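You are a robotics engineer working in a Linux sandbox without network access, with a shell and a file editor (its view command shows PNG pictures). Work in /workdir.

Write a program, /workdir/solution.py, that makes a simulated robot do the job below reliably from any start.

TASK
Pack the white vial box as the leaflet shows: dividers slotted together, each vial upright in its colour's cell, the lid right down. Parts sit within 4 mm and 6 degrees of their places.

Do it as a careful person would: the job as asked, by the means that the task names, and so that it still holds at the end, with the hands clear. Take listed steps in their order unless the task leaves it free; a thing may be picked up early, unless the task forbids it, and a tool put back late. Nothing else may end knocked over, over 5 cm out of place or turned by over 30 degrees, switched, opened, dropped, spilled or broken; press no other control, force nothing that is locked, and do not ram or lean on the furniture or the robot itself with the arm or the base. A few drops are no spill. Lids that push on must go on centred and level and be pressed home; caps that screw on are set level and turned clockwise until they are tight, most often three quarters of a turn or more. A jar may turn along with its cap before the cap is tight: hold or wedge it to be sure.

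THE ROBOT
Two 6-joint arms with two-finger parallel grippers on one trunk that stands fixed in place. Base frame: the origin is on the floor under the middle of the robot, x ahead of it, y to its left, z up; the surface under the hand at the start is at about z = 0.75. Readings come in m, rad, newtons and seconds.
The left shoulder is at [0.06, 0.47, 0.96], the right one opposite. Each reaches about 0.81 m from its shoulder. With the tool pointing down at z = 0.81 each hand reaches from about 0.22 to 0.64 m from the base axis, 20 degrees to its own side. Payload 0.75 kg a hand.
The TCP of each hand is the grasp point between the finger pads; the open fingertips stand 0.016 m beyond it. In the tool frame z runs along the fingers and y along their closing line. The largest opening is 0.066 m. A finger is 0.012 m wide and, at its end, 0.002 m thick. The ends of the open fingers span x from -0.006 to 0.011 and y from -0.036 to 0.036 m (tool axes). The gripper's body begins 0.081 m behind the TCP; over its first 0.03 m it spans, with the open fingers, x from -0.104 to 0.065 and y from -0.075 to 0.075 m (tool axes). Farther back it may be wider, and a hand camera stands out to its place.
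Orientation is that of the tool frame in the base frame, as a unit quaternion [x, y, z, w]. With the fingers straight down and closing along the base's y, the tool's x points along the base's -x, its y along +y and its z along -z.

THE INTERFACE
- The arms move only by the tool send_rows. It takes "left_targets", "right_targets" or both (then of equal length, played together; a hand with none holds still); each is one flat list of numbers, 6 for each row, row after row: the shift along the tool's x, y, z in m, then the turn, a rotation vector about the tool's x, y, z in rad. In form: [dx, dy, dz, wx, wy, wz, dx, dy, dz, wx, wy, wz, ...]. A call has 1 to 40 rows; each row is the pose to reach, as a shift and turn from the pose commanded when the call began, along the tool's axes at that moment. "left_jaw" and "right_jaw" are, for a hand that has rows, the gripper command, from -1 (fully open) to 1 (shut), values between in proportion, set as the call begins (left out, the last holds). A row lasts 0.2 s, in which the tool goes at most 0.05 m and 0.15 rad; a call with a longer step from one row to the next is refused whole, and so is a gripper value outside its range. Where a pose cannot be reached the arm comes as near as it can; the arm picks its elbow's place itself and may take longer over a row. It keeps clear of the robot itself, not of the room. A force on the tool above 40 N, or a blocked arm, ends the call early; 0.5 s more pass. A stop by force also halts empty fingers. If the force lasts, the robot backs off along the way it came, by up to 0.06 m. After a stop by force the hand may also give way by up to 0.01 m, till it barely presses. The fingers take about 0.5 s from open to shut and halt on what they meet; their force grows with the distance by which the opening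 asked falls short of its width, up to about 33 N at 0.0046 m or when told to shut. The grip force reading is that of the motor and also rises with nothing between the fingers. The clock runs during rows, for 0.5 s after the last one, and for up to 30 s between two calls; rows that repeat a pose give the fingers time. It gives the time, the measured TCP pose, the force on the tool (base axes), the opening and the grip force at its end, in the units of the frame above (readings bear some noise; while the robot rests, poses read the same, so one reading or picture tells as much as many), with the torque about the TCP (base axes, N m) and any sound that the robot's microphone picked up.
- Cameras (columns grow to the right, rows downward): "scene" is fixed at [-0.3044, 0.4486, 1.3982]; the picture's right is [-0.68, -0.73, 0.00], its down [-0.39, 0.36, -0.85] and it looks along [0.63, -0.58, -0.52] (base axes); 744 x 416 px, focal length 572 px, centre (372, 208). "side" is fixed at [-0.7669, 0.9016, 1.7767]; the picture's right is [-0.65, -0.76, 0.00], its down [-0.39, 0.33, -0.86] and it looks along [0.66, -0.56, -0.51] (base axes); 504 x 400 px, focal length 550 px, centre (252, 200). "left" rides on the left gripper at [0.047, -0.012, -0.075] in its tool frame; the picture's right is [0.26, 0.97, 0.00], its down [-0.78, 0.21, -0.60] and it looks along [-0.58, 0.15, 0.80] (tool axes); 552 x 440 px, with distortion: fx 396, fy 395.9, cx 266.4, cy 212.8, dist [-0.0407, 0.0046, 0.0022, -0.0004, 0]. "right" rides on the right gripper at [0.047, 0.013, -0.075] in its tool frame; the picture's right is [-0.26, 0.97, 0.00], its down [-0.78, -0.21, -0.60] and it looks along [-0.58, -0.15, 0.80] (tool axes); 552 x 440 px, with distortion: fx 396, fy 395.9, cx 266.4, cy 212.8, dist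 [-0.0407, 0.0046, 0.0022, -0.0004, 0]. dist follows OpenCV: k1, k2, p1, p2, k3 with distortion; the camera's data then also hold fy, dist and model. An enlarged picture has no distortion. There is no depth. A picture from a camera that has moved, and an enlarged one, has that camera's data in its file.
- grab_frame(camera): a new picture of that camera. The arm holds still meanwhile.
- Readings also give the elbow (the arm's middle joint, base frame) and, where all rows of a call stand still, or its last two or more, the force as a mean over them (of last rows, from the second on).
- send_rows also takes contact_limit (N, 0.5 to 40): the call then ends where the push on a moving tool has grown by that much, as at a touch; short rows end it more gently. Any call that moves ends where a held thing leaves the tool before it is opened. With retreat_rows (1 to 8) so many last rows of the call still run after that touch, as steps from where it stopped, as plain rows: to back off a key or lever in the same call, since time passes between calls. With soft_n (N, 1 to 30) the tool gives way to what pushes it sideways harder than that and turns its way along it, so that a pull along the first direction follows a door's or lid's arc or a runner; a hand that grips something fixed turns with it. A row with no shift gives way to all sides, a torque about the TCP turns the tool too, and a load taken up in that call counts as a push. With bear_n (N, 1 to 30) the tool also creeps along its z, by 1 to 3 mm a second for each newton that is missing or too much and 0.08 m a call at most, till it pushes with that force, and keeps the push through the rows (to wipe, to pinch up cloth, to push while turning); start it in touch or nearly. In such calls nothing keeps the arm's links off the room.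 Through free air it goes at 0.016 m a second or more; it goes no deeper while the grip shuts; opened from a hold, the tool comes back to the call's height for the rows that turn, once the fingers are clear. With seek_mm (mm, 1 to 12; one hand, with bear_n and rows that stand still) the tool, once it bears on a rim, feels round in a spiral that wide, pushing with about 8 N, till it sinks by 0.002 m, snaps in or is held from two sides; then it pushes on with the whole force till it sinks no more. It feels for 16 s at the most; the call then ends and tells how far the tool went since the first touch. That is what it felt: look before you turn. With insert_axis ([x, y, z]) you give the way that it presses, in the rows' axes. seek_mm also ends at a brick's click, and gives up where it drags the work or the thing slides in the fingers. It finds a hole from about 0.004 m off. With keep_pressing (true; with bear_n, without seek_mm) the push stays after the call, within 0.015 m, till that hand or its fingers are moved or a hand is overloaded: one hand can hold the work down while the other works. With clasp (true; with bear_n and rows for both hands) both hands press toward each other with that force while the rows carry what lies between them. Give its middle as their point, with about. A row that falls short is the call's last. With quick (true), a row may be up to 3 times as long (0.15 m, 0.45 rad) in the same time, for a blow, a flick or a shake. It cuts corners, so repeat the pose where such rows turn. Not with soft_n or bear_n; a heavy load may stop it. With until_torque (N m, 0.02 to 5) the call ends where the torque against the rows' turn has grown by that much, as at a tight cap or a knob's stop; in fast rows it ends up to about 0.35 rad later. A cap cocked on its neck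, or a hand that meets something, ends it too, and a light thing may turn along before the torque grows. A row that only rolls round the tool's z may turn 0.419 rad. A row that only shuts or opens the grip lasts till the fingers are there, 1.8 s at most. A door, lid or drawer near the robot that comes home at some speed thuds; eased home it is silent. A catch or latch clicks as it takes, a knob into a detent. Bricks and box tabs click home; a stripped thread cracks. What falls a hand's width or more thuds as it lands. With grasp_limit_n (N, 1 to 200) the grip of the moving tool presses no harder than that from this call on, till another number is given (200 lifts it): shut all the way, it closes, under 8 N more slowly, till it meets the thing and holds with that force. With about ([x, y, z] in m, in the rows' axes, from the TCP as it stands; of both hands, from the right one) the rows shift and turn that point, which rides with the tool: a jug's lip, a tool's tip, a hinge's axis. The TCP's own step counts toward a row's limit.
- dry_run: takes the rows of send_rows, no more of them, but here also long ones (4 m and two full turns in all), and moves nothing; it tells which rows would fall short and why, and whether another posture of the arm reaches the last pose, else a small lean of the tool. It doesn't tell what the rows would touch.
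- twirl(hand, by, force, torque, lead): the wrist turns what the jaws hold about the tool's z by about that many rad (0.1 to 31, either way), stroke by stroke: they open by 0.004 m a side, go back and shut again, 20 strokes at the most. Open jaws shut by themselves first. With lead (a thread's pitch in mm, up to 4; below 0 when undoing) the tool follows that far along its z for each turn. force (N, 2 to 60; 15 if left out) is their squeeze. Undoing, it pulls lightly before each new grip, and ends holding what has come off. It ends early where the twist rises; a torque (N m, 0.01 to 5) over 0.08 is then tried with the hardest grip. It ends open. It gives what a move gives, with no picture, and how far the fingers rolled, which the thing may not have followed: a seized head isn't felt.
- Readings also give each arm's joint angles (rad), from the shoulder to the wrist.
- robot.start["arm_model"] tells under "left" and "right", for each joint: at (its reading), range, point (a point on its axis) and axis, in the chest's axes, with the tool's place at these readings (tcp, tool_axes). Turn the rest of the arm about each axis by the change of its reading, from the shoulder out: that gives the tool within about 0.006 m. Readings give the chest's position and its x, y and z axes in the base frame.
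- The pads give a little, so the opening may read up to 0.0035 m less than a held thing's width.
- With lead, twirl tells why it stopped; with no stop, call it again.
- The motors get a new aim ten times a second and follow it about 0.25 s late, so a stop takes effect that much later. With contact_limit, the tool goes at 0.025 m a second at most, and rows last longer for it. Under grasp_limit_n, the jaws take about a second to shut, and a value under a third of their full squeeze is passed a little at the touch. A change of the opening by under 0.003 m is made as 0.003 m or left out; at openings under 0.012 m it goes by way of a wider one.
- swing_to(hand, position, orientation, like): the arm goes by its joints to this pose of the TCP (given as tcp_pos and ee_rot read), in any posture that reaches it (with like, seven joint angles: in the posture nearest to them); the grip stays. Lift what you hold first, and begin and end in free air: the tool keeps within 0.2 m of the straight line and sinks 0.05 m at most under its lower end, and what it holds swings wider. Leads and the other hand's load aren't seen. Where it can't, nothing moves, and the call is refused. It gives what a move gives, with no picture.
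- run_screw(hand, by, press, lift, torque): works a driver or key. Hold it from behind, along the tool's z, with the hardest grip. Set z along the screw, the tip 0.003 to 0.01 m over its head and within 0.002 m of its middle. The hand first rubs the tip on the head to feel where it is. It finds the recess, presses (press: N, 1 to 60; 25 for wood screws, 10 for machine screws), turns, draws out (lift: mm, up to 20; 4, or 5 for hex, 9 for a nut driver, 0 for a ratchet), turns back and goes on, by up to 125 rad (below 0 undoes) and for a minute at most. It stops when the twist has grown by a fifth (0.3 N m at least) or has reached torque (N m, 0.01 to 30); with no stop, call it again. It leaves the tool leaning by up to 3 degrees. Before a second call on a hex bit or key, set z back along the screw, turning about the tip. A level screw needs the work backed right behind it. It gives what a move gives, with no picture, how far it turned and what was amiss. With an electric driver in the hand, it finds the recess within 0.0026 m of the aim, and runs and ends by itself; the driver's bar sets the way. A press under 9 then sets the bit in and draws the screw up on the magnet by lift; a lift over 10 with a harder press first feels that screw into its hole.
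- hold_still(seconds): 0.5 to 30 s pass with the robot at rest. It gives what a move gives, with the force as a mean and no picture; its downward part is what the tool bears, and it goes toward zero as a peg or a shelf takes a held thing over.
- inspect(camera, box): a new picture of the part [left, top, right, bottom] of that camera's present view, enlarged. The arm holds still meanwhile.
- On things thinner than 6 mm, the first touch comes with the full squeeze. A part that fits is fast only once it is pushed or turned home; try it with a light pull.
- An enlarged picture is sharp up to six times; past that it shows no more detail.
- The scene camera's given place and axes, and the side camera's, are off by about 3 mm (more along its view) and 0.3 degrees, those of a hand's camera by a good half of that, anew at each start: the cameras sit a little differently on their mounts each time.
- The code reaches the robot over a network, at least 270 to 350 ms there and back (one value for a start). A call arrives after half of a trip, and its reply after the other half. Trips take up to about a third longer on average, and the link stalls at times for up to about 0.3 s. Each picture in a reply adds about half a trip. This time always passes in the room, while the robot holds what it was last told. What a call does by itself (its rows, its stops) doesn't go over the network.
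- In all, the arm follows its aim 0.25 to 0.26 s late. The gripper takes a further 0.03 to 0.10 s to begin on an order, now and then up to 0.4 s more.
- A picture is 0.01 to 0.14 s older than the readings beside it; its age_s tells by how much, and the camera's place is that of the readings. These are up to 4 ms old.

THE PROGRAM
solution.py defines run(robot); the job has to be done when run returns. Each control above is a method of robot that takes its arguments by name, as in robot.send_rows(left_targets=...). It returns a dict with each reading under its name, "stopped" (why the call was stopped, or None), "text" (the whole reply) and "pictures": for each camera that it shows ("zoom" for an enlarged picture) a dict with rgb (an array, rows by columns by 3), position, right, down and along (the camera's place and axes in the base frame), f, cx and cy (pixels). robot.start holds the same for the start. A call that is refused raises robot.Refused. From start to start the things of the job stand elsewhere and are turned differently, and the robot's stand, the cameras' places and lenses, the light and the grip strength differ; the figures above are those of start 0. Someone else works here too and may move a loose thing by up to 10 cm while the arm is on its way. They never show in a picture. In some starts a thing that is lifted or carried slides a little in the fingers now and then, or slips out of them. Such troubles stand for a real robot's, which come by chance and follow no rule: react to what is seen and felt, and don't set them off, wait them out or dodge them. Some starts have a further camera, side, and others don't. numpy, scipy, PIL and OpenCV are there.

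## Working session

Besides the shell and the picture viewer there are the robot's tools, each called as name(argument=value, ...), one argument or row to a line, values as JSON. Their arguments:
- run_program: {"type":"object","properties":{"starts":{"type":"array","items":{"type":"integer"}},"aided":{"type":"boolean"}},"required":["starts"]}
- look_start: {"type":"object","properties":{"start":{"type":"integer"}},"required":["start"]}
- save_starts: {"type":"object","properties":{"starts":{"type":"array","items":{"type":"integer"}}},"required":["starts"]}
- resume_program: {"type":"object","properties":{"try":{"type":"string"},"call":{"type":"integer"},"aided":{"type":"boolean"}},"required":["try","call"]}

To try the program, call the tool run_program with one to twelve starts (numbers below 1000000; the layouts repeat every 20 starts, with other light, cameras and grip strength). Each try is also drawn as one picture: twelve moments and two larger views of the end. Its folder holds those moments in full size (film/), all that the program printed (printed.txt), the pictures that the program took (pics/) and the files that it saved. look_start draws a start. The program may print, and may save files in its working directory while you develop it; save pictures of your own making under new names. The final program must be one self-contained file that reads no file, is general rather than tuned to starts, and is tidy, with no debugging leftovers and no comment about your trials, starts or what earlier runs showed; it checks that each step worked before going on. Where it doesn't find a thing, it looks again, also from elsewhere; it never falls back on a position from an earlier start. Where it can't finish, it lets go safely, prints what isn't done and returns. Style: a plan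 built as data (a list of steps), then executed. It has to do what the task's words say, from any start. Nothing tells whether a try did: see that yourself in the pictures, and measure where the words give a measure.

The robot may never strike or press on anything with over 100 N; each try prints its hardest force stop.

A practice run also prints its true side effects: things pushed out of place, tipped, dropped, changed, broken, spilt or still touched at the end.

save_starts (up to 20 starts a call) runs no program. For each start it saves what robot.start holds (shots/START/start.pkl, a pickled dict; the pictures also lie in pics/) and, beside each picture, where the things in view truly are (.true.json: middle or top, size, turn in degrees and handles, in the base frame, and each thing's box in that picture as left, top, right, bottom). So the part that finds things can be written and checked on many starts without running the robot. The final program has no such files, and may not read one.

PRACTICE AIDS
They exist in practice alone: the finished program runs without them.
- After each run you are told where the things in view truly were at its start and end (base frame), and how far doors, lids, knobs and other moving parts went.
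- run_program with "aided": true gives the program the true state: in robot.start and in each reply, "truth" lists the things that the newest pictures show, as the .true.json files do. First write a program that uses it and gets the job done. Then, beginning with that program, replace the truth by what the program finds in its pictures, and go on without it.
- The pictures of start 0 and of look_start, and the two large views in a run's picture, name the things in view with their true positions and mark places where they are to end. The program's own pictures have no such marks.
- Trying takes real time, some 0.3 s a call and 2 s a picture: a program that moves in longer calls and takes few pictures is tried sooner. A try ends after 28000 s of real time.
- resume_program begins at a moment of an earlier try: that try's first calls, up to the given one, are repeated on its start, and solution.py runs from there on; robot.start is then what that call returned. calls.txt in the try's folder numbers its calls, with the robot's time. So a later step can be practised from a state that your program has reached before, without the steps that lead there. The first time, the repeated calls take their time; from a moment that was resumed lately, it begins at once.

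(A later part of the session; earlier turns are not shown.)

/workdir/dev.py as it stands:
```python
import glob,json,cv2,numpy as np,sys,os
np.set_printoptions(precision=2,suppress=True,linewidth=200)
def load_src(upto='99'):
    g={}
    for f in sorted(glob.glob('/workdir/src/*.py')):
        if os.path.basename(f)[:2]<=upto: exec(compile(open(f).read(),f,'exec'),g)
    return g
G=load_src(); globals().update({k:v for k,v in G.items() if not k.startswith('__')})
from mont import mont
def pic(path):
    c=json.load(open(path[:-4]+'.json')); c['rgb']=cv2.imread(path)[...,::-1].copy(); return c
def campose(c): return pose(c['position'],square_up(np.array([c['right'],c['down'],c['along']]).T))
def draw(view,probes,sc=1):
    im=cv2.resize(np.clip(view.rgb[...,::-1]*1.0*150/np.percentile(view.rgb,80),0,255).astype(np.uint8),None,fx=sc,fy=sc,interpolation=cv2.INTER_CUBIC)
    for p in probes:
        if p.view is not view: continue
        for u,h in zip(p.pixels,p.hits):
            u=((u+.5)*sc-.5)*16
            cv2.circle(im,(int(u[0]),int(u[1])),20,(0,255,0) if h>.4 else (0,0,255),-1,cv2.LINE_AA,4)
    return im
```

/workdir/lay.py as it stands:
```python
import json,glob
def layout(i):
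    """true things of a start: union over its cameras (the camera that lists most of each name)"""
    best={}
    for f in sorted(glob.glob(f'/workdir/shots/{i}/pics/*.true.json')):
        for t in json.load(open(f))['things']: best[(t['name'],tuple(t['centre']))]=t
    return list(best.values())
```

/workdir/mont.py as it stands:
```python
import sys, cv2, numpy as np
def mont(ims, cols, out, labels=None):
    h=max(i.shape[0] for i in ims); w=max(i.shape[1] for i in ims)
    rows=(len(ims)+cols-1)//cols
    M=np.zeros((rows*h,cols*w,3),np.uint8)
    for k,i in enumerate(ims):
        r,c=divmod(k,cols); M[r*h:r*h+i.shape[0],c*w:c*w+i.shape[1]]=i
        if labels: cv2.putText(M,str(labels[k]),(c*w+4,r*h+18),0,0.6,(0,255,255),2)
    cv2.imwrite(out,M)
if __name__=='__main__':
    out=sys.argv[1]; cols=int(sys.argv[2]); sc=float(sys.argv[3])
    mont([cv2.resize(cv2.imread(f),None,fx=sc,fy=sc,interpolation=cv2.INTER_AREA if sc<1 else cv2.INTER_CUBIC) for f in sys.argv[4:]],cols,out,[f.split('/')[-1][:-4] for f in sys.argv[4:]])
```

```bash
cd /workdir && ls runs/037_start29/film | head -20; python3 mont.py v/m.png 2 0.8 runs/037_start29/o85.jpg runs/037_start29/o86.jpg runs/037_start29/o89.jpg runs/037_start29/o93.jpg; sed -n '1030,1100p' runs/037_start35/log.txt | cut -c1-170
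```

```text
00_0s.png
01_56s.png
02_119s.png
03_167s.png
04_237s.png
05_380s.png
06_522s.png
07_796s.png
08_936s.png
09_1094s.png
10_1348s.png
11_1518s.png
[814  1347]      vial red [ 357.7 -140.3  752.7] -22 0.55
[814  1347]      vial yellow [ 343.8 -174.5  753.3] -22 0.46
[814  1347]      vial red [ 333.  -149.6  752.7] 158 0.46
[814  1347]      vial yellow [ 369.3 -162.6  753.1] -22 0.52
[814  1347]      vial green [ 379.  -188.6  753.1] 68 0.56
[814  1347]      vial blue [ 365.5 -223.9  752.2] 68 0.53
[814  1347]      vial blue [ 389.9 -213.9  752.7] -22 0.56
[814  1347]      vial green [ 354.6 -199.5  752.9] 68 0.55
[815  1358]   move l [300. 340. 950.] lean 0 miss [ 0.1 -1.3 -0.3] [ 0.1  0.1 -0.1] gap 65.8
[816  1361]   move r [279. -45. 899.] lean 1 miss [-0.8  1.4  2. ] [ 0.2 -0.  -0.3] gap 60.8
[818  1363]   o80 r lid HELD [ 0. -0. -0. -0.  0.  0.] ev 0.61 weak 0.59 n [129  35   0]
[818  1363]   o80 r lid HELD [ 0. -0. -0. -0.  0.  0.] ev 0.61 weak 0.58 n [129  35   0]
[819  1365]   move r [286. -44. 830.] lean 1 miss [-2.  -0.6 -1.2] [-0.  -0.1 -0.3] gap 60.8
[820  1367]   glide z 23.8 miss [ 1.4 -0.6  0.2] rot [ 0.1 -0.  -0.2] F [2.3 1.8 2.5]
[821  1368]   glide z 20.1 miss [-2.1  0.6 -3.1] rot [-0.4  0.1 -0.4] F [1.1 0.5 4.7]
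[822  1370]   glide z 13.8 miss [-2.4  1.  -4.8] rot [-0.5  0.1 -0.4] F [ 0.7 -0.7 13.5]
[822  1370] PRINT lid: the lid came down on something
[823  1372]   move r [281. -46. 900.] lean 1 miss [0.8 1.9 1.5] [ 0.  -0.2  0.2] gap 60.8
[824  1373]   move r [279. -45. 899.] lean 1 miss [-0.1  1.9 -0.5] [ 0.1 -0.1 -0.2] gap 60.8
[826  1374]   o81 r lid HELD [  8.1  -0.3   1.8  -0.5 -13.   -0.5] ev 0.60 weak 0.61 n [123  35   0]
[826  1374]   o81 r lid HELD [  8.2  -0.6   1.8  -0.9 -13.1  -0.6] ev 0.63 weak 0.66 n [123  35   0]
[827  1377]   move r [285. -42. 828.] lean 13 miss [-1.3 -0.4 -0.5] [-0.1  0.1  0.1] gap 60.8
[828  1379]   glide z 23.4 miss [ 0.4 -0.6  0.6] rot [-0.1  0.1  0.1] F [2.  2.4 3.9]
[829  1380]   glide z 19.1 miss [-2.9  1.3 -2.1] rot [-0.4  0.  -0.3] F [ 0.3 -1.1  4.4]
[830  1382]   move r [285. -42. 828.] lean 13 miss [-0.7 -0.  -0.2] [ 0.1  0.1 -0. ] gap 60.8
[831  1384]   glide z 24.5 miss [-0.2 -0.4 -0.5] rot [-0.1  0.1 -0.1] F [1.  1.7 2.3]
[832  1386]   glide z 18.8 miss [-0.6  0.5 -1.8] rot [-0.1  0.1 -0.3] F [0.6 1.5 6.2]
[833  1387]   glide z 13.6 miss [-1.3  0.4 -4.6] rot [-0.2  0.1 -0.4] F [-0.8 -0.3 11. ]
[833  1387] PRINT lid: the lid came down on something
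[834  1389]   move r [280. -43. 897.] lean 13 miss [ 0.5 -0.8  3.8] [ 0.2 -0.4  0.2] gap 60.8
[835  1390]   move r [281. -42. 897.] lean 13 miss [0.4 1.1 1. ] [-0.  -0.1  0.3] gap 60.8
[837  1392]   o82 r lid HELD [  8.1  -0.2   1.6  -0.1 -13.1  -0.7] ev 0.65 weak 0.69 n [119  35   0]
[837  1392]   o82 r lid HELD [  8.1  -0.2   1.6  -0.2 -13.3  -0.8] ev 0.66 weak 0.66 n [118  35   0]
[838  1395]   move r [287. -40. 826.] lean 27 miss [1.  4.6 4. ] [ 0.4 -0.9  0. ] gap 60.8
[839  1396]   glide z 23.9 miss [-0.7 -0.5  0.1] rot [ 0.4 -0.8  0. ] F [ -4.2 -12.   -0.3]
[840  1398]   glide z 22.4 miss [-3.9 -3.1 -5.4] rot [ 0.1 -0.1 -0.5] F [ 0.5 -1.1  3.7]
[841  1400]   move r [287. -40. 826.] lean 27 miss [-1.1  1.8  4.8] [ 0.2 -0.4 -0.1] gap 60.8
[842  1401]   glide z 25.9 miss [ 0.8 -0.3 -1.9] rot [ 0.2 -0.2 -0. ] F [-0.2  0.   1.6]
[843  1403]   glide z 21.5 miss [-0.3 -1.2 -4.5] rot [ 0.1  0.1 -0.4] F [ 0.3 -0.1  3.7]
[844  1404]   glide z 13.1 miss [-0.3 -0.2 -4.1] rot [-0.1  0.2 -0.6] F [ 0.1 -0.7  9.1]
[844  1404] PRINT lid: the lid came down on something
[845  1406]   move r [281. -40. 895.] lean 26 miss [0.4 1.7 2.5] [-0.1 -0.5  0.2] gap 60.8
[846  1409]   move r [288. -48. 895.] lean 27 miss [-0.7 -0.4  3.1] [-0.3  0.2  0.2] gap 60.8
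[848  1411]   o83 r lid HELD [  7.    0.1   1.2   0.3 -11.8  -0.3] ev 0.64 weak 0.68 n [118  35   0]
[848  1411]   o83 r lid HELD [  7.1   0.4   1.2   0.7 -12.1  -0.3] ev 0.64 weak 0.62 n [118  35   0]
[849  1414]   move r [297. -49. 824.] lean 38 miss [-0.7  2.1  3. ] [-0.2 -0.  -0.3] gap 60.8
[850  1415]   glide z 25.8 miss [-0.7 -0.1 -1.8] rot [-0.2  0.1  0. ] F [ 0.3 -1.   1. ]
[851  1417]   glide z 15.5 miss [0.5 0.8 1.5] rot [-0.3 -0.  -0. ] F [1.6 2.3 0.9]
[852  1418]   glide z 9.0 miss [ 1.7  1.8 -0. ] rot [-0.6 -0.3 -0.4] F [-3.3 -5.1  1.4]
[853  1419]   glide z 2.0 miss [0.4 0.1 1. ] rot [-0.7 -0.4 -0.4] F [-7.7 -8.4  2.3]
[854  1420]   glide z 1.7 miss [ 0.5 -0.5 -2.7] rot [-0.6 -0.5 -0.3] F [-5.7 -7.7  4.7]
[855  1423]   grip r 66.0 -> 66.0 0.0
[856  1424]   move r [290. -46. 822.] lean 39 miss [0.5 1.2 5.5] [-0.3 -0.3 -0.4] gap 66.0
[857  1426]   move r [290. -48. 863.] lean 39 miss [-0.2  0.1  4.8] [-0.5 -0.3 -0.2] gap 66.0
[858  1431]   move r [ 357. -192.  881.] lean 20 miss [-0.9  0.6  1. ] [ 0.2 -0.2 -0.1] gap 66.0
[860  1432]   o84 r box  [-0.4  0.8  0.2  0.  -0.  -0.1] ev 0.56 weak 0.49 n [128  11   5]
[860  1432]   o84 r vial  [-0.1  0.2  0.1 -0.  -0.1  0. ] ev 0.59 weak 0.64 n [32 23  4]
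[860  1432]   o84 r vial  [-0.4  0.4  0.1  0.   0.1  0. ] ev 0.56 weak 0.62 n [40 36  6]
[860  1432]   o84 r vial  [ 0.1 -0.4  0.   0.   0.1  0. ] ev 0.42 weak 0.30 n [ 2 13  4]
[860  1432]   o84 r vial  [-0.2  0.1  0.2 -0.1 -0.   0. ] ev 0.56 weak 0.62 n [37 37 10]
[860  1432]   o84 r vial  [ 0.2  0.4  0.2  0.   0.1 -0. ] ev 0.51 weak 0.55 n [36 36  9]
[860  1432]   o84 r vial  [ 0.1  0.3  0.2 -0.1  0.3 -0. ] ev 0.48 weak 0.47 n [36 37  8]
[860  1432]   o84 r vial  [-0.3  0.6  0.1  0.  -0.1  0. ] ev 0.51 weak 0.50 n [34 34  5]
[860  1432]   o84 r vial  [0.4 0.4 0.2 0.1 0.1 0. ] ev 0.51 weak 0.53 n [41 36  5]
[860  1432] INSIDE o84 x -27.4 swing -0.7
[860  1432] INSIDE o84 x 0.2 swing -0.9
[860  1432] INSIDE o84 x 27.5 swing 0.2
[861  1436]   move r [283. -47. 866.] lean 0 miss [2.7 1.  0.3] [-0.2 -0.1  0.4] gap 66.0
[863  1438]   o85 r lid  [0.6 0.8 1.5 0.2 0.3 0.1] ev 0.63 weak 0.64 n [118  35   0]
[864  1440]   move r [290. -47. 835.] lean 0 miss [ 0.1 -0.2 -1.1] [ 0.3  0.1 -0.1] gap 66.0
[865  1441]   glide z 63.3 miss [-0.8 -0.8 -0.9] rot [ 0.2  0.  -0.1] F [0.6 0.9 2.3]
```

View /workdir/v/m.png

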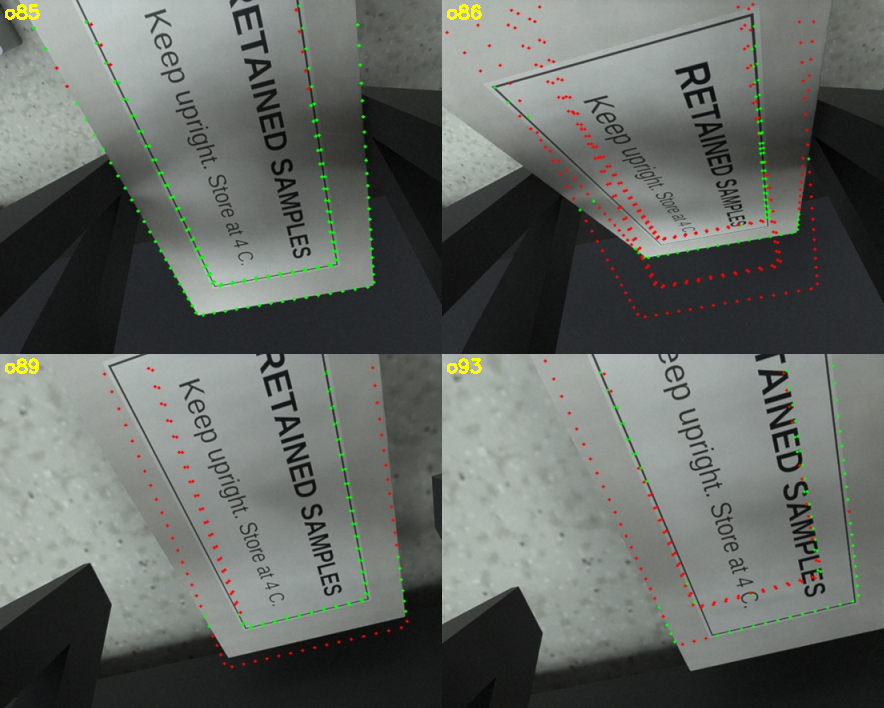

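```bash
cd /workdir && python3 mont.py v/m.png 2 0.9 runs/037_start29/film/11_1518s.png runs/037_start35/o80.jpg runs/037_start35/o85.jpg start0/pics/000_side.png; ls runs/037_start29/ | grep -v '^o[0-9]' ; cat ob.py; cat plan_view.py
```

```text
calls.txt
film
film.png
log.txt
pics
printed.txt
solution.py
state0.pkl
state_blue_vial_1.pkl
state_blue_vial_2.pkl
state_dividers_square.pkl
state_draw_the_box_near.pkl
state_green_vial_1.pkl
state_green_vial_2.pkl
state_hands_clear.pkl
state_lid.pkl
state_long_divider.pkl
state_red_vial_1.pkl
state_red_vial_2.pkl
state_short_divider_1.pkl
state_short_divider_2.pkl
state_short_divider_3.pkl
state_yellow_vial_1.pkl
state_yellow_vial_2.pkl
# loader for the observations that dbg.py saved
from dev import *
import pickle
SH={'box':BOX,'holder':HOLDER,'stand':STAND,'lid':LID,'vial':VIAL,'long':LONG,'short':SHORT}
S=np.diag(spread(1,1,1,1))
def obs(run):
    d=f'/workdir/runs/{run}'; js=[(f,json.load(open(f))) for f in sorted(glob.glob(d+'/pics/*zoom.json'))]; k=0; out={}
    for f in sorted(glob.glob(d+'/o*.pkl'),key=lambda f:int(os.path.basename(f)[1:-4])):
        o=pickle.load(open(f,'rb'))
        for j in range(k,len(js)):
            c=js[j][1]
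            if abs(c['f']-o['f'])<1e-6 and abs(c['cx']-.5-o['centre'][0])<1e-6 and abs(c['cy']-.5-o['centre'][1])<1e-6: o['file']=js[j][0][:-5]+'.png'; k=j+1; out[os.path.basename(f)[:-4]]=o; break
    return out
def scene(o):
    hand=Body(hand_shape(round(o['gap'],4)),o['hand']); view=View(pic(o['file']),hand,o['mount']); B=[]; first={}
    for n,w,c,par,d in o['state']:
        b=Body(SH[n],w,colour=c); b.name=n; b.par=par; B.append(b); first.setdefault(n,b)
    for b in B:
        if b.par=='hand': b.attach(hand)
        elif b.par: b.attach(first[b.par])
    return view,B
from mock import *
for i in [int(a) for a in sys.argv[1:]]:
    r,P=setup(i)
    im=np.full((700,1200,3),255,np.uint8)
    def px(p): return (int(600-p[1]*1000),int(700-p[0]*1000))
    for b in P.things():
        for p in b.outline(): cv2.circle(im,px(p),1,(0,0,0),-1)
    for least,c in ((0.035,(200,200,255)),(0.06,(0,0,255))):
        for p in P.free_points(least)[0]: cv2.circle(im,px(p),3,c,-1)
    for x in (0.17,0.2,0.3,0.4,0.5): cv2.line(im,px((x,-.6)),px((x,.6)),(200,200,200))
    for a in P.arms: cv2.circle(im,px(a.shoulder),535,(0,200,0))
    cv2.imwrite(f'v/lay{i}.png',im)
```

View /workdir/v/m.png

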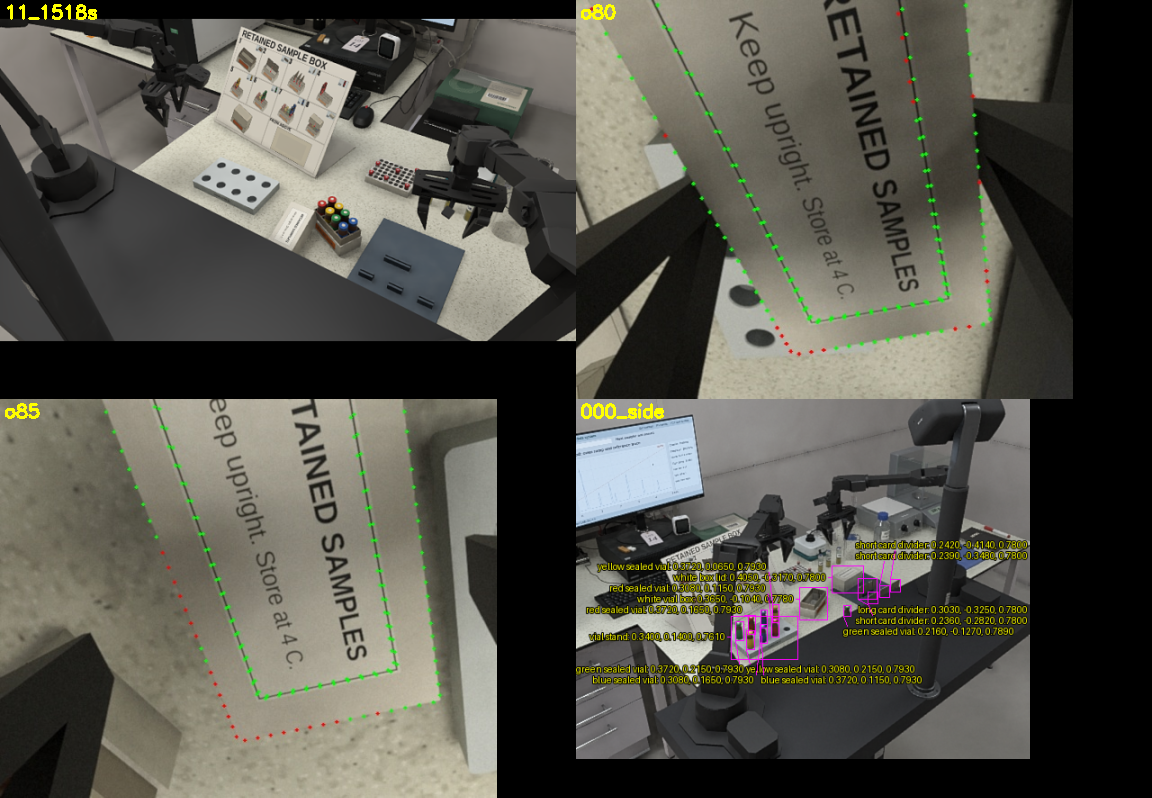

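```bash
cd /workdir && grep -nE "PRINT|INJECT" runs/037_start32/log.txt | head -8; sed -n '1,60p' runs/037_start32/log.txt | grep -vE "^\[[ 0-9]*\]      " | cut -c1-170 | tail -32; echo; grep -nE "====|PRINT|INJECT|SEARCH" runs/037_start37/log.txt | tail -24
```

```text
35:[ 58   103] PRINT draw the box near: the box is not where it was
79:[ 94   163] INJECT belief the box [-58.7   8.    0. ]
90:[101   172] PRINT long divider: the box is not where it was
142:[144   251] PRINT long divider: the divider came down on something
225:[227   376] INJECT belief the divider holder [-14.4  64.9   0. ]
309:[303   501] PRINT short divider 3: the divider is not where it was
334:[319   531] PRINT short divider 3: the divider is not where it was
359:[335   558] PRINT short divider 3: the divider is not where it was
[  0     0] ==== find the box
[  0     0] SEARCH calibrate_right
[ 25    36]   move l [300. 340. 950.] lean 0 miss [0.3 0.1 0.9] [-0.2 -0.  -0.1] gap 66.0
[ 37    54] ==== find the vial stand
[ 37    54] SEARCH calibrate_left
[ 38    61]   move r [ 300. -340.  950.] lean 0 miss [-0.4  0.7 -4.3] [0.3 0.3 0.2] gap 66.0
[ 50    82] ==== find the dividers
[ 50    82] SEARCH find_holder
[ 50    82] ==== find the lid
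[ 50    82] SEARCH find_lid
[ 50    82] ==== find the vials
[ 50    82] SEARCH find_vials
[ 50    82] ==== draw the box near
[ 51    94]   move l [300. 340. 950.] lean 0 miss [-0.5  0.3 -1.4] [ 0.3  0.5 -0.2] gap 66.0
[ 52    97]   move r [416. -91. 866.] lean 0 miss [ 2.4  1.3 -1.3] [ 0.  -0.1 -0.1] gap 66.0
[ 54    99]   o01 r box  [-1.  -3.   0.   0.2  0.   0.4] ev 0.11 weak 0.03 n [282  96   6]
[ 56   101]   o02 r box  [ 0.6 -3.2 -0.9  0.3  0.   1.3] ev 0.17 weak 0.05 n [241  79   4]
[ 58   103]   o03 r box  [-0.7  0.3 -0.4  0.2  0.  -0.3] ev 0.13 weak 0.04 n [279  87   5]
[ 58   103] PRINT draw the box near: the box is not where it was
[ 58   103] SEARCH find_box
[ 68   123]   move r [ 465. -132.  866.] lean 0 miss [ 1.3 -0.8 -0.5] [ 0.1 -0.1  0.4] gap 66.0
[ 70   124]   o04 r box  [ 0.2 -0.9  0.   0.   0.1  0.1] ev 0.73 weak 0.63 n [279  82   4]
[ 71   127]   move r [ 469. -135.  839.] lean 0 miss [-0.9 -0.5 -0.8] [-0.2  0.1  0.1] gap 66.0
[ 72   128]   glide z 66.2 miss [ 0.3  0.7 -0.2] rot [-0.   0.1  0.1] F [3.  0.8 1.7]
[ 73   130]   glide z 59.6 miss [-0.1 -0.5 -0.6] rot [-0.1  0.2  0.1] F [0.7 0.7 2.8]
[ 74   131]   glide z 49.7 miss [-0.2 -0.6 -1.2] rot [-0.3  0.2  0.1] F [0.9 0.8 2.7]
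[ 75   133]   glide z 39.6 miss [ 0.7 -0.1  1.4] rot [-0.1  0.2  0.1] F [1.1 1.3 2.6]
[ 76   135]   grip r 0 -> 55.1 8.6

343:[314   544] SEARCH find_box
438:[386   670] ==== red vial 2
451:[399   694] INJECT drop the red vial left 0.9 [244.2  13.1 852.1]
455:[401   697] PRINT red vial 2: (injected) it has left the hand
457:[402   698] SEARCH find_vials
551:[472   813] INJECT belief the vial stand [-17.2  43.4   0. ]
552:[472   813] ==== yellow vial 1
555:[476   820] PRINT yellow vial 1: the yellow vial is not where it was
556:[476   820] SEARCH find_vials
586:[493   854] PRINT yellow vial 1: the yellow vial is not where it was
587:[493   854] SEARCH find_vials
588:[526   903] PRINT yellow vial 1: the yellow vial does not show in the pictures
589:[526   903] SEARCH find_vials
590:[559   952] PRINT yellow vial 1: the yellow vial does not show in the pictures
591:[559   952] SEARCH find_vials
592:[589   999] PRINT yellow vial 1: the yellow vial does not show in the pictures
593:[589   999] SEARCH find_vials
594:[622  1049] PRINT yellow vial 1: the yellow vial does not show in the pictures
595:[622  1049] SEARCH find_vials
596:[655  1100] PRINT yellow vial 1: the yellow vial does not show in the pictures
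597:[655  1100] SEARCH find_vials
598:[688  1150] PRINT yellow vial 1: the yellow vial does not show in the pictures
599:[688  1150] ==== hands clear
601:[689  1156] PRINT Not done: yellow vial 1, yellow vial 2, green vial 1, green vial 2, blue vial 1, blue vial 2, dividers square, lid, hands clear
```

```bash
cd /workdir && cat mock.py rep.py dev.py ed.py
```

```text
# ideal robot, no vision: checks planning on the 20 layouts. usage: mock.py [-v] layouts
from rep import *
import time
G['Arm'].SAG=np.zeros(6); G['Arm'].FRICTION=np.zeros(6)
G['Arm'].find_mount=lambda s,g:g
V='-v' in sys.argv
_gl=G['Arm'].glide
G['Arm'].glide=lambda s,g,p,slack=None:_gl(s,g,p)
class Mock:
    Refused=RuntimeError
    def __init__(s,i): s.start=pickle.load(open(f'/workdir/shots/{i}/start.pkl','rb')); s.calls=0; s.worst={}; s.notes=[]
    def reply(s,side,p,gap):
        a=getattr(s.P,side); q=a.refine(p,a.joints) if not hasattr(s,'q') else s.q
        if hasattr(s,'q'): del s.q
        assert q is not None; s.calls+=1
        return {'stopped':None,'text':'',side+'_ft_force':(0,0,0),side+'_finger_gap':gap,side+'_tcp_pos':p[:3,3],side+'_ee_rot':Rotation.from_matrix(p[:3,:3]).as_quat(),side+'_joint angles':np.insert(q,2,0)}
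    def swing_to(s,hand,position,orientation,like):
        s.q=np.array(like)[Arm.MOTORS]; return s.reply(hand,pose(position,Rotation.from_quat(orientation).as_matrix()),getattr(s.P,hand).gap)
    def send_rows(s,**k):
        side='left' if 'left_targets' in k else 'right'; a=getattr(s.P,side); rows=np.reshape(k[side+'_targets'],(-1,6)); gap=a.gap; q=a.joints
        if side+'_jaw' in k:
            gap=(1-k[side+'_jaw'])/2*.066
            if gap==0 and 'grasp_limit_n' in k: gap=GRIPS[s.target.shape].width*MM
        h=hand_shape(round(gap,4)); others=[(b,b.outline()) for b in s.P.things() if not s.P.carrier(b)]
        for r in rows:
            p=a.aim@from_step(r); q=a.refine(p,q)
            low=apply(p,h.vertices)[:,2].min()-TABLE
            if low<3*MM: s.notes.append(f'table {low*1000:.0f}')
            for b,o in others:
                d=h.distance(apply(inv(p),o))/MM
                if d<0.5 and b is not s.target: s.worst[(s.step,str(b))]=min(d,s.worst.get((s.step,str(b)),9))
        s.q=q; return s.reply(side,a.aim@from_step(rows[-1]),gap)
def good(*b,**k): pass
G['fit']=good
def setup(i):
    r=Mock(i); P=r.P=Packer(r); T=truth(i)
    P.box,P.stand,P.holder,P.lid=(Body(sh,T[n]) for sh,n in ((BOX,'box'),(STAND,'stand'),(HOLDER,'holder'),(LID,'lid')))
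    P.dividers=[Body(LONG if h>20 else SHORT,shift(x*MM,y*MM,.005),P.holder) for x,y,h in HOLDER.SEATS]
    P.vials=[Body(VIAL,shift(*c[:2],c[2]-.039),colour=n) if c[2]>.78 else Body(LYING,shift(*c[:2],.75)@turn(z=8*DEG),colour=n) for n,c in T['vials']]
    for a in P.arms: a.swing(a.joints); P.withdraw(a) if a is P.left else 0
    P.observe=P.sight_vial=P.fit_load=P.picture=good; P.circle=lambda *a:[0]; P.lid.hits=P.lid.samples=np.ones(3)*99
    r.target=None; g=P.grasp
    def grasp(arm,body,tools=None):
        r.target=body; g(arm,body,tools); r.log.append(f'{arm.side[0]}{lean(arm.place@DOWN)/DEG:.0f}')
        if V: print('   grasp',arm.side,body,(body.world()[:3,3]*1000).round(),'lean',round(lean(arm.place@DOWN)/DEG),'q',arm.joints)
    br=P.bring
    def bring(arm,*a):
        x=br(arm,*a); c=P.in_sight(arm,arm.place,P.box).min()
        if c<20: r.log.append(f'(see {c})')
        return x
    P.bring=bring
    li0=P.look_inside
    def li(arm,cards):
        class Done(Exception): pass
        def look(*a): raise Done
        arm.look=look
        try: li0(arm,cards)
        except Done: pass
        r.log.append(f'eye {((inv(P.box.place)@arm.place@arm.mount)[:3,3]*1000).round()} lean {lean(arm.place@DOWN)/DEG:.0f} {[int(P.in_sight(arm,arm.place,c)[0]) for c in P.dividers[1:]]} box {P.in_sight(arm,arm.place,P.box)}')
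    P.swing=lambda *a:0
    P.look_inside=li
    P.grasp=grasp; return r,P
if __name__=='__main__':
  for i in [int(a) for a in sys.argv[1:] if a!='-v']:
    r,P=setup(i); t=time.time(); out=[]; b0=P.box.place.copy()
    for name,action,args in make_plan()[5:]:
        r.step=name; r.log=[]
        if V: print(name)
        try: action(P,*args)
        except Trouble as e: out.append(f'FAIL {name}: {e}'); break
        out.append('>'.join(r.log))
    print(i,f'{time.time()-t:.0f}s',r.calls,'box',((P.box.place-b0)[:2,3]*1000).round(),' '.join(out),{k:round(v,1) for k,v in r.worst.items()},set(r.notes) or '',flush=True)
# offline replay of survey data (runs 015/016) + truth
from dev import *
import pickle,glob
from lay import layout
STANDS={2:(.34,.09),10:(.34,.24),12:(.39,.19),16:(.34,.24)}
def truth(i):
    L=layout(i); T={}
    def P(t,z): return shift(*t['centre'][:2],z)@turn(z=t['yaw']*DEG)
    for t in L:
        n=t['name']
        if n=='white vial box': T['box']=P(t,.75)
        if n.startswith('long'): T['long']=P(t,.755); T['holder']=P(t,.75)@shift(.02,.01)
        if n=='white box lid': T['lid']=P(t,t['centre'][2]-.0255); T['lidtilt']=t['tilt']
        if n=='vial stand': T['stand']=P(t,.75)
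        if 'sealed' in n: T.setdefault('vials',[]).append((n.split()[0],np.array(t['centre'])))
    if 'stand' not in T: T['stand']=shift(*STANDS[i],.75)@turn(z=-np.pi/2)
    return T
class Replay:
    def __init__(s,i):
        s.start=pickle.load(open(f'/workdir/shots/{i}/start.pkl','rb'))
        s.files=sorted(glob.glob(f'/workdir/runs/01[56]_start{i}/pics/*zoom.png')); s.k=0
    def hold_still(s,seconds):
        c=pic(s.files[s.k]); side=s.side; st=s.start; rd=pose(st[side+'_tcp_pos'],Rotation.from_quat(st[side+'_ee_rot']).as_matrix())
        m=inv(rd)@campose(st['pictures'][side]); nom=m.copy(); nom[:3,3]=(.04685,.01288,-.07545) if side=='right' else (.04685,-.0123,-.0761)
        d=rd[:3,:3]@(m-nom)[:3,3]; h=shift(*-d)@campose(c)@inv(nom); q=s.arm.solve(h,0.0); q=s.arm.joints if q is None else q
        return {side+'_ft_force':(0,0,0),side+'_finger_gap':st[side+'_finger_gap'],side+'_tcp_pos':h[:3,3],side+'_ee_rot':Rotation.from_matrix(h[:3,:3]).as_quat(),side+'_joint angles':np.insert(q,2,0)}
    def inspect(s,camera,box):
        s.k+=1; return {'pictures':{'zoom':pic(s.files[s.k-1])}}
ORDER='LRRRRRRRRLLLLLLL'
def views(i,arms=None):
    r=Replay(i); A={'L':Arm(r,'left'),'R':Arm(r,'right')}; V=[]
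    for a in A.values():
        if hasattr(a,'find_fingers'): a.find_fingers()
    for h,f in zip(ORDER,r.files):
        a=A[h]; r.arm=a; r.side=a.side
        V.append(a.look())
    return A,V
def calibrated(i):
    A,V=views(i); found,box,stand=pickle.load(open(f'/workdir/v/cal{i}.pkl','rb'))
    for a,f in zip(A.values(),found*Calibration.DOUBT): a.offset,a.mount=f[:6],turn(*f[6:])@a.plain_mount
    return A,[v.arm.rebase(v) for v in V],Body(BOX,box),Body(STAND,stand)
S=np.diag(spread(1,1,1,1))
def err(T,b):
    e=to_step(inv(T)@b.world())/S; return f'{np.hypot(*e[:2]):.0f},{wrap(e[5],180):.0f}'
import glob,json,cv2,numpy as np,sys,os
np.set_printoptions(precision=2,suppress=True,linewidth=200)
def load_src(upto='99'):
    g={}
    for f in sorted(glob.glob('/workdir/src/*.py')):
        if os.path.basename(f)[:2]<=upto: exec(compile(open(f).read(),f,'exec'),g)
    return g
G=load_src(); globals().update({k:v for k,v in G.items() if not k.startswith('__')})
from mont import mont
def pic(path):
    c=json.load(open(path[:-4]+'.json')); c['rgb']=cv2.imread(path)[...,::-1].copy(); return c
def campose(c): return pose(c['position'],square_up(np.array([c['right'],c['down'],c['along']]).T))
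def draw(view,probes,sc=1):
    im=cv2.resize(np.clip(view.rgb[...,::-1]*1.0*150/np.percentile(view.rgb,80),0,255).astype(np.uint8),None,fx=sc,fy=sc,interpolation=cv2.INTER_CUBIC)
    for p in probes:
        if p.view is not view: continue
        for u,h in zip(p.pixels,p.hits):
            u=((u+.5)*sc-.5)*16
            cv2.circle(im,(int(u[0]),int(u[1])),20,(0,255,0) if h>.4 else (0,0,255),-1,cv2.LINE_AA,4)
    return im
def sub(f,a,b):
    s=open('/workdir/src/'+f).read(); assert s.count(a)==1,(f,a,s.count(a)); open('/workdir/src/'+f,'w').write(s.replace(a,b))
```

```bash
cd /workdir && sed -n '60,175p' runs/037_start32/log.txt | grep -vE "^\[[ 0-9]*\]      " | cut -c1-150
```

```text
[ 76   135]   grip r 0 -> 55.1 8.6
[ 77   138]   move r [ 372. -133.  809.] lean 0 miss [0.7 0.6 1.5] [-0.1 -0.   0.1] gap 55.1
[ 78   140]   move r [ 372. -133.  802.] lean 0 miss [-0.  -0.7 -2. ] [-0.1 -0.  -0.2] gap 55.1
[ 79   141]   grip r 66.0 -> 66.0 0.1
[ 80   143]   move r [ 373. -131.  829.] lean 0 miss [0.8 0.2 1. ] [ 0.2 -0.3 -0.2] gap 66.0
[ 81   145]   move r [ 372. -131.  866.] lean 0 miss [ 0.3 -0.   2.3] [ 0.2 -0.2  0. ] gap 66.0
[ 83   146]   o05 r box  [ 0.7  0.5  0.3  0.   0.2 -0.3] ev 0.73 weak 0.63 n [278  84   5]
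[ 83   146] ==== long divider
[ 84   149]   move r [ 380. -302.  866.] lean 0 miss [-0.7 -1.3 -1.2] [-0.3  0.2 -0.4] gap 66.0
[ 86   150]   o06 r holder  [ 1.1  0.   0.4 -0.  -0.2  0.3] ev 0.75 weak 0.78 n [71 42  0]
[ 86   150]   o06 r long  [-0.   0.  -0.  -0.1  0.  -0.1] ev 0.64 weak 0.34 n [43  2 53]
[ 87   152]   move r [ 386. -306.  838.] lean 0 miss [ 0.1  1.  -0.3] [ 0.1 -0.1 -0.1] gap 13.5
[ 88   154]   glide z 65.4 miss [-0.7 -0.3  0.2] rot [ 0.  -0.1  0.1] F [ 1.4 -0.4  1.8]
[ 89   156]   glide z 57.4 miss [1.4 0.2 1.1] rot [ 0.2 -0.1  0.1] F [-0.6 -0.7  2.8]
[ 90   157]   glide z 50.2 miss [ 0.3 -0.5 -0.2] rot [ 0.2 -0.1  0.1] F [-0.1  0.4  2.1]
[ 91   158]   glide z 44.3 miss [-0.7 -0.8  0.3] rot [ 0.1 -0.1  0.1] F [0.2 0.3 1.9]
[ 92   160]   grip r 0 -> 0.8 32.8
[ 93   162]   move r [ 380. -302.  835.] lean 0 miss [1.  0.5 0.6] [ 0.2 -0.2  0. ] gap 0.8
[ 94   163]   move r [ 379. -303.  905.] lean 0 miss [ 0.9  0.9 -0.8] [-0.2  0.   0. ] gap 0.8
[ 94   163] INJECT belief the box [-58.7   8.    0. ]
[ 95   166]   move r [ 304. -131.  904.] lean 0 miss [2.8 0.7 0.9] [ 0.1 -0.3  0.3] gap 0.8
[ 97   167]   o07 r long HELD [ 0.4 -0.2  0.5 -0.3 -0.7  0. ] ev 0.47 weak 0.51 n [ 8 10 26]
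[ 97   167]   o07 r long HELD [ 0.4 -0.2  0.4 -0.3 -0.7  0.1] ev 0.47 weak 0.51 n [ 8 10 26]
[ 97   167]   o07 r box  [ 1.1 -1.3 -0.1 -0.   0.   0.2] ev 0.04 weak 0.01 n [134  60   8]
[ 99   169]   o08 r long HELD [ 0.1 -0.   0.  -0.  -0.1 -0. ] ev 0.36 weak 0.42 n [ 8  4 13]
[ 99   169]   o08 r long HELD [ 0.1 -0.   0.  -0.  -0.1 -0. ] ev 0.36 weak 0.42 n [ 8  4 13]
[ 99   169]   o08 r box  [-2.4 -3.3  0.   0.1 -0.2  2.3] ev 0.11 weak 0.05 n [108  68   4]
[101   172]   o09 r long HELD [-0.1  0.  -0.1  0.   0.1  0. ] ev 0.47 weak 0.51 n [ 8 10 26]
[101   172]   o09 r long HELD [-0.1  0.  -0.1  0.   0.1  0.1] ev 0.47 weak 0.51 n [ 8 10 26]
[101   172]   o09 r box  [ 0.  -0.5  0.  -0.   0.   0.7] ev 0.03 weak 0.01 n [124  68   9]
[101   172] PRINT long divider: the box is not where it was
[101   172] SEARCH find_box
[102   175]   move r [ 300. -340.  950.] lean 0 miss [ 0.3  0.5 -3.8] [-0.1  0.6 -0.1] gap 0.8
[112   200]   move l [300. 340. 950.] lean 0 miss [ 0.1 -0.5 -3. ] [0.3 0.4 0.1] gap 66.0
[113   202]   move r [ 380. -302.  904.] lean 1 miss [1.1 1.1 0.8] [ 0.1 -0.  -0.4] gap 0.8
[115   204]   o10 r long HELD [-3.3  0.3 -3.   0.   4.2  0.2] ev 0.34 weak 0.30 n [ 9 12 26]
[115   204]   o10 r long HELD [-3.3  0.4 -3.1  0.   4.2  0.5] ev 0.37 weak 0.37 n [ 9 12 26]
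[116   206]   move r [ 386. -306.  841.] lean 3 miss [-0.4 -0.1 -0.2] [-0.1 -0.2 -0.1] gap 0.8
[117   208]   glide z 29.8 miss [-0.3  0.3 -0.5] rot [-0.2 -0.2 -0.1] F [ 0.9 -0.1  2.5]
[118   210]   glide z 21.0 miss [0.  0.1 1.3] rot [ 0.  -0.2 -0.2] F [0.2 0.7 1.7]
[119   211]   glide z 19.4 miss [-1.5 -0.7 -5. ] rot [-0.5 -0.1 -0.1] F [-1.2 -1.9 12.2]
[120   213]   move r [ 386. -306.  841.] lean 3 miss [-0.5  0.2  0.1] [-0.2  0.   0.1] gap 0.8
[121   214]   glide z 29.0 miss [0.4 0.5 0.4] rot [-0.2  0.   0.1] F [2.6 0.  2.5]
[122   216]   glide z 21.6 miss [-0.3 -0.3  0.7] rot [-0.1  0.1  0.1] F [1.  0.3 1.4]
[123   217]   glide z 19.5 miss [-1.4 -0.7 -5.1] rot [-0.4  0.2 -0. ] F [-1.  -1.7 13.3]
[124   219]   move r [ 386. -306.  841.] lean 3 miss [-1.7 -0.3  0.1] [-0.   0.2  0.1] gap 0.8
[125   221]   glide z 28.9 miss [0.4 0.5 0.5] rot [-0.1  0.   0.1] F [ 2.1 -0.3  2.1]
[126   222]   glide z 22.0 miss [ 0.7 -0.1  0.3] rot [0.  0.1 0. ] F [1.4 0.5 2.2]
[127   224]   move r [ 386. -306.  841.] lean 3 miss [0.  0.5 0.5] [-0.2  0.  -0.3] gap 0.8
[128   226]   glide z 29.4 miss [-0.6 -0.6 -0. ] rot [-0.2  0.  -0.3] F [1.2 0.1 2.7]
[129   227]   glide z 22.5 miss [ 0.4  0.1 -0.1] rot [-0.2  0.  -0.3] F [1.1 0.2 1.9]
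[130   229]   glide z 19.6 miss [-0.6 -0.3 -5.2] rot [-0.4  0.2 -0.3] F [-3.8 -2.6 15.1]
[131   230]   move r [ 386. -306.  841.] lean 3 miss [-1.5 -0.4  0.6] [-0.   0.2 -0.1] gap 0.8
[132   232]   glide z 29.6 miss [ 0.4  0.4 -0.2] rot [-0.   0.2 -0.1] F [1.3 0.  1.9]
[133   234]   glide z 22.4 miss [ 0.9  0.1 -0.1] rot [ 0.   0.1 -0.1] F [ 1.4 -0.1  1.9]
[134   236]   move r [ 386. -306.  841.] lean 3 miss [-0.4  0.   0.4] [0.  0.1 0.1] gap 0.8
[135   237]   glide z 29.4 miss [ 0.   0.2 -0.1] rot [0.  0.1 0.1] F [0.9 0.3 2.8]
[136   238]   glide z 21.8 miss [0.  0.6 0.5] rot [0.  0.1 0. ] F [0.5 0.  2.2]
[137   240]   glide z 19.5 miss [-1.5  0.1 -5.1] rot [-0.2  0.2  0.1] F [-1.6 -1.6 13.9]
[138   242]   move r [ 386. -306.  841.] lean 3 miss [-0.9  1.   1.2] [-0.1  0.1  0.1] gap 0.8
[139   243]   glide z 29.8 miss [ 0.3 -0.1 -0.4] rot [-0.   0.2  0.1] F [ 1.6 -0.7  1.4]
[140   245]   glide z 22.2 miss [ 0.5 -1.   0.2] rot [0.1 0.2 0. ] F [-0.3  0.   1.8]
[141   247]   move r [ 386. -306.  841.] lean 3 miss [-1.4  0.4  0.1] [-0.1 -0.1 -0.2] gap 0.8
[142   248]   glide z 29.5 miss [ 1.  -0.5 -0.1] rot [-0.1 -0.1 -0.1] F [ 0.7 -0.4  2.5]
[143   250]   glide z 22.4 miss [-0.2  0.3 -0. ] rot [-0.1 -0.2 -0.1] F [1.6 0.8 1.8]
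[144   251]   glide z 19.4 miss [-1.6 -0.3 -5.1] rot [-0.3  0.1 -0.1] F [-1.9 -2.  13.3]
[144   251] PRINT long divider: the divider came down on something
[145   253]   move r [ 381. -303.  905.] lean 3 miss [-0.4 -0.6 -0.6] [ 0.1 -0.1 -0.1] gap 0.8
[146   254]   move r [ 380. -303.  905.] lean 3 miss [-0.7 -1.2 -1.2] [-0.1  0.   0.1] gap 0.8
[148   256]   o11 r long HELD [ 0.7 -0.   0.5 -0.  -0.9 -0. ] ev 0.37 weak 0.39 n [ 9 12 26]
[148   256]   o11 r long HELD [ 0.8 -0.1  0.2 -0.  -0.8 -0. ] ev 0.38 weak 0.39 n [ 9 12 26]
[149   259]   move r [ 386. -306.  841.] lean 2 miss [-0.8 -0.  -0.5] [-0.3 -0.1 -0.1] gap 0.8
[150   260]   glide z 28.4 miss [ 0.1 -0.   1. ] rot [-0.3 -0.1 -0.1] F [ 1.1 -0.9  2. ]
[151   262]   glide z 22.5 miss [-0.2  0.  -0.1] rot [-0.3 -0.1 -0.2] F [ 1.3 -0.3  2.1]
[152   263]   glide z 19.3 miss [-1.6 -0.8 -5. ] rot [-0.6  0.1 -0.2] F [-1.5 -2.2 11.9]
[153   265]   move r [ 386. -306.  841.] lean 2 miss [-0.2 -0.4 -0.3] [-0.  -0.  -0.1] gap 0.8
[154   266]   glide z 29.3 miss [-0.3 -0.   0. ] rot [-0.1 -0.  -0.2] F [2.1 1.1 3.3]
[155   268]   glide z 21.0 miss [1.3 0.2 1.4] rot [ 0.2 -0.3 -0. ] F [1.3 1.2 1.9]
[156   270]   move r [ 386. -306.  841.] lean 2 miss [-0.8 -0.2  0. ] [ 0.3 -0.  -0. ] gap 0.8
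[157   271]   glide z 29.9 miss [-0.3  0.6 -0.6] rot [ 0.1 -0.  -0. ] F [ 1.1 -0.3  2.7]
[158   273]   glide z 21.6 miss [ 0.1 -0.2  0.8] rot [0. 0. 0.] F [0.5 0.7 2.2]
[159   274]   glide z 19.3 miss [-1.  -0.4 -5. ] rot [-0.2  0.1 -0. ] F [-2.3 -2.3 12.4]
[160   276]   move r [ 386. -306.  841.] lean 2 miss [-0.5  0.3 -0.4] [0.  0.1 0. ] gap 0.8
[161   278]   glide z 30.0 miss [-0.6  0.1 -0.6] rot [-0.1  0.1  0.1] F [ 1.  -0.7  1.6]
[162   280]   glide z 20.8 miss [0.3 0.4 1.6] rot [0.  0.  0.1] F [0.9 0.6 2.6]
[163   281]   glide z 19.4 miss [-1.1  0.2 -5. ] rot [-0.3  0.2 -0. ] F [-1.7 -1.3 13. ]
[164   282]   move r [ 386. -306.  841.] lean 2 miss [-0.3 -0.3 -0.3] [-0.1  0.1 -0.1] gap 0.8
[165   284]   glide z 29.6 miss [ 0.2  0.7 -0.2] rot [-0.1  0.1  0.1] F [ 1.2 -1.1  2.8]
[166   286]   glide z 21.4 miss [-0.3  0.1  1. ] rot [-0.1  0.   0.1] F [1.3 0.3 1.8]
[167   287]   glide z 19.5 miss [-1.1  0.  -5.2] rot [-0.2  0.1 -0. ] F [-2.8 -1.8 12.6]
[168   289]   move r [ 386. -306.  841.] lean 2 miss [-0.6  0.2 -1. ] [0.  0.1 0.1] gap 0.8
[169   290]   glide z 28.4 miss [-0.6 -0.4  1. ] rot [-0.1  0.1  0.1] F [ 2.4 -1.1  2.2]
[170   292]   glide z 21.7 miss [0.9 0.6 0.6] rot [0.1 0.1 0.1] F [1.5 0.2 2.6]
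[171   294]   move r [ 386. -306.  841.] lean 2 miss [-1.2  0.4 -0.9] [-0.  -0.   0.1] gap 0.8
[172   295]   glide z 27.7 miss [-0.   0.5  1.7] rot [-0.1  0.1 -0. ] F [1.1 0.4 2. ]
[173   297]   glide z 22.3 miss [-0.  -0.7  0.1] rot [-0.1  0.   0.1] F [0.6 1.7 2.1]
[174   298]   glide z 15.8 miss [-0.  -0.9 -1.4] rot [-0.1  0.  -0. ] F [0.1 0.6 2.6]
[175   300]   glide z 7.1 miss [ 0.8 -0.3  1.2] rot [-0.1 -0.   0. ] F [1.  0.  1.5]
[176   301]   glide z 5.6 miss [ 0.5 -0.5 -1.2] rot [-0.1  0.   0.1] F [0.3 0.8 5.7]
[177   302]   grip r 13.1 -> 12.7 0.1
```

```bash
cd /workdir && python3 mont.py v/m.png 2 1.0 runs/037_start32/o09.jpg runs/037_start32/o10.jpg runs/037_start32/o11.jpg runs/037_start32/o13.jpg; sed -n '176,215p' runs/037_start32/log.txt | cut -c1-150
```

```text
[178   304]   move r [ 379. -303.  832.] lean 2 miss [ 0.9 -0.5  0.4] [0.1 0.1 0. ] gap 12.7
[179   305]   move r [ 378. -302.  866.] lean 2 miss [-0.4 -0.8  1.1] [0.  0.  0.3] gap 12.7
[180   307]   move r [ 374. -130.  866.] lean 0 miss [2.3 0.8 0.4] [ 0.1 -0.3  0.1] gap 66.0
[182   308]   o12 r box  [ 1.4 -1.3  0.2 -0.1  0.2 -0.4] ev 0.71 weak 0.62 n [278  84   5]
[183   311]   move r [ 379. -133.  839.] lean 0 miss [-1.6  0.6 -1.1] [-0.   0.1  0.1] gap 66.0
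[184   312]   glide z 66.3 miss [ 0.9  0.1 -0.2] rot [-0.   0.1  0.1] F [3.2 0.9 2.7]
[185   314]   glide z 58.4 miss [ 0.2 -0.6  0.7] rot [-0.   0.1  0.1] F [2.3 1.2 2.2]
[186   315]   glide z 49.7 miss [ 0.5 -0.2 -1.1] rot [-0.   0.1  0.1] F [-0.3  0.3  2.8]
[187   317]   glide z 40.9 miss [-0.2 -1.   0.2] rot [-0.1  0.1  0.1] F [0.6 1.5 2.2]
[188   319]   grip r 0 -> 55.1 7.6
[189   321]   move r [ 332. -131.  810.] lean 0 miss [-0.5 -0.4  0.1] [-0.2 -0.1 -0.2] gap 55.1
[190   323]   move r [ 332. -131.  803.] lean 0 miss [ 0.7 -0.5 -2.4] [-0.1 -0.   0.2] gap 55.1
[191   324]   grip r 66.0 -> 66.0 0.0
[192   326]   move r [ 332. -130.  830.] lean 0 miss [0.1 0.2 1. ] [ 0.1 -0.1  0. ] gap 66.0
[193   328]   move r [ 332. -131.  866.] lean 0 miss [0.1 0.4 0.3] [0.  0.2 0. ] gap 66.0
[195   329]   o13 r box  [-0.3  0.5  0.4 -0.   0.2 -0.1] ev 0.72 weak 0.62 n [281  90   6]
[196   332]   move r [ 380. -303.  866.] lean 0 miss [-0.9  0.7 -1.9] [-0.4  0.1  0. ] gap 66.0
[198   333]   o14 r holder  [-0.4 -0.2 -0.1 -0.  -0.3 -0.2] ev 0.74 weak 0.76 n [71 42  0]
[198   333]   o14 r long  [ 0.4 -0.1 -0.   0.1  0.  -0.1] ev 0.63 weak 0.31 n [42  2 53]
[199   336]   move r [ 386. -305.  838.] lean 0 miss [-0.9  0.6  1.3] [-0.  0. -0.] gap 14.0
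[200   337]   glide z 66.5 miss [ 0.1 -0.1 -1.4] rot [-0.  0. -0.] F [ 0.8 -0.4  2. ]
[201   339]   glide z 57.5 miss [-0.5 -0.7  0.6] rot [ 0.1 -0.  -0. ] F [-0.1  0.8  1.5]
[202   340]   glide z 50.0 miss [ 0.2 -0.3 -0.5] rot [ 0.1 -0.  -0. ] F [1.7 1.1 2.7]
[203   342]   glide z 44.2 miss [ 0.1 -0.6 -0.1] rot [-0.   0.2 -0. ] F [1.2 1.3 1.7]
[204   343]   grip r 0 -> 0.8 33.2
[205   345]   move r [ 380. -302.  834.] lean 0 miss [ 0.3  0.6 -0.1] [ 0.1 -0.1  0. ] gap 0.8
[206   346]   move r [ 379. -302.  905.] lean 0 miss [ 0.6  0.4 -0.5] [-0.1  0.2  0. ] gap 0.8
[207   348]   move r [ 331. -141.  904.] lean 0 miss [ 4.5 -1.5  1.9] [ 0.  -0.1  0.3] gap 0.8
[209   350]   o15 r long HELD [ 0.6 -0.2  0.6 -0.3 -0.7  0.1] ev 0.50 weak 0.50 n [ 8 10 26]
[209   350]   o15 r long HELD [ 0.7 -0.2  0.5 -0.3 -0.7  0.2] ev 0.50 weak 0.50 n [ 8 10 26]
[209   350]   o15 r box  [ 0.   0.1  0.2 -0.   0.2 -0. ] ev 0.76 weak 0.71 n [144  51   8]
[210   352]   move r [ 329. -137.  878.] lean 4 miss [ 0.5 -0.8 -1.2] [-0.1  0.3 -0.3] gap 0.8
[211   354]   glide z 65.4 miss [0.1 0.8 0.7] rot [-0.   0.2  0. ] F [-0.8  1.2  2.5]
[212   355]   glide z 59.4 miss [-0.5 -0.8 -0.3] rot [-0.2  0.3  0. ] F [-0.1  2.   1.8]
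[213   357]   glide z 45.6 miss [-0.3 -0.4 -0.6] rot [-0.2  0.2  0. ] F [0.3 1.3 3.6]
[214   359]   move r [ 331. -143.  849.] lean 1 miss [0.  1.2 0.8] [-0.1 -0.1 -0.1] gap 0.8
[216   361]   o16 r box  [ 1.6 -0.1  0.2  0.   0.  -0.2] ev 0.64 weak 0.64 n [77 80 16]
[217   363]   move r [ 331. -144.  840.] lean 0 miss [ 0.4 -0.7 -0.5] [-0.1  0.2 -0.1] gap 0.8
[218   364]   glide z 30.4 miss [-0.  -0.4  0.1] rot [-0.2  0.2 -0.2] F [1.  1.3 3.4]
[219   366]   glide z 22.7 miss [ 0.1 -0.2 -0.2] rot [-0.2  0.2 -0.2] F [0.9 1.5 1.8]
```

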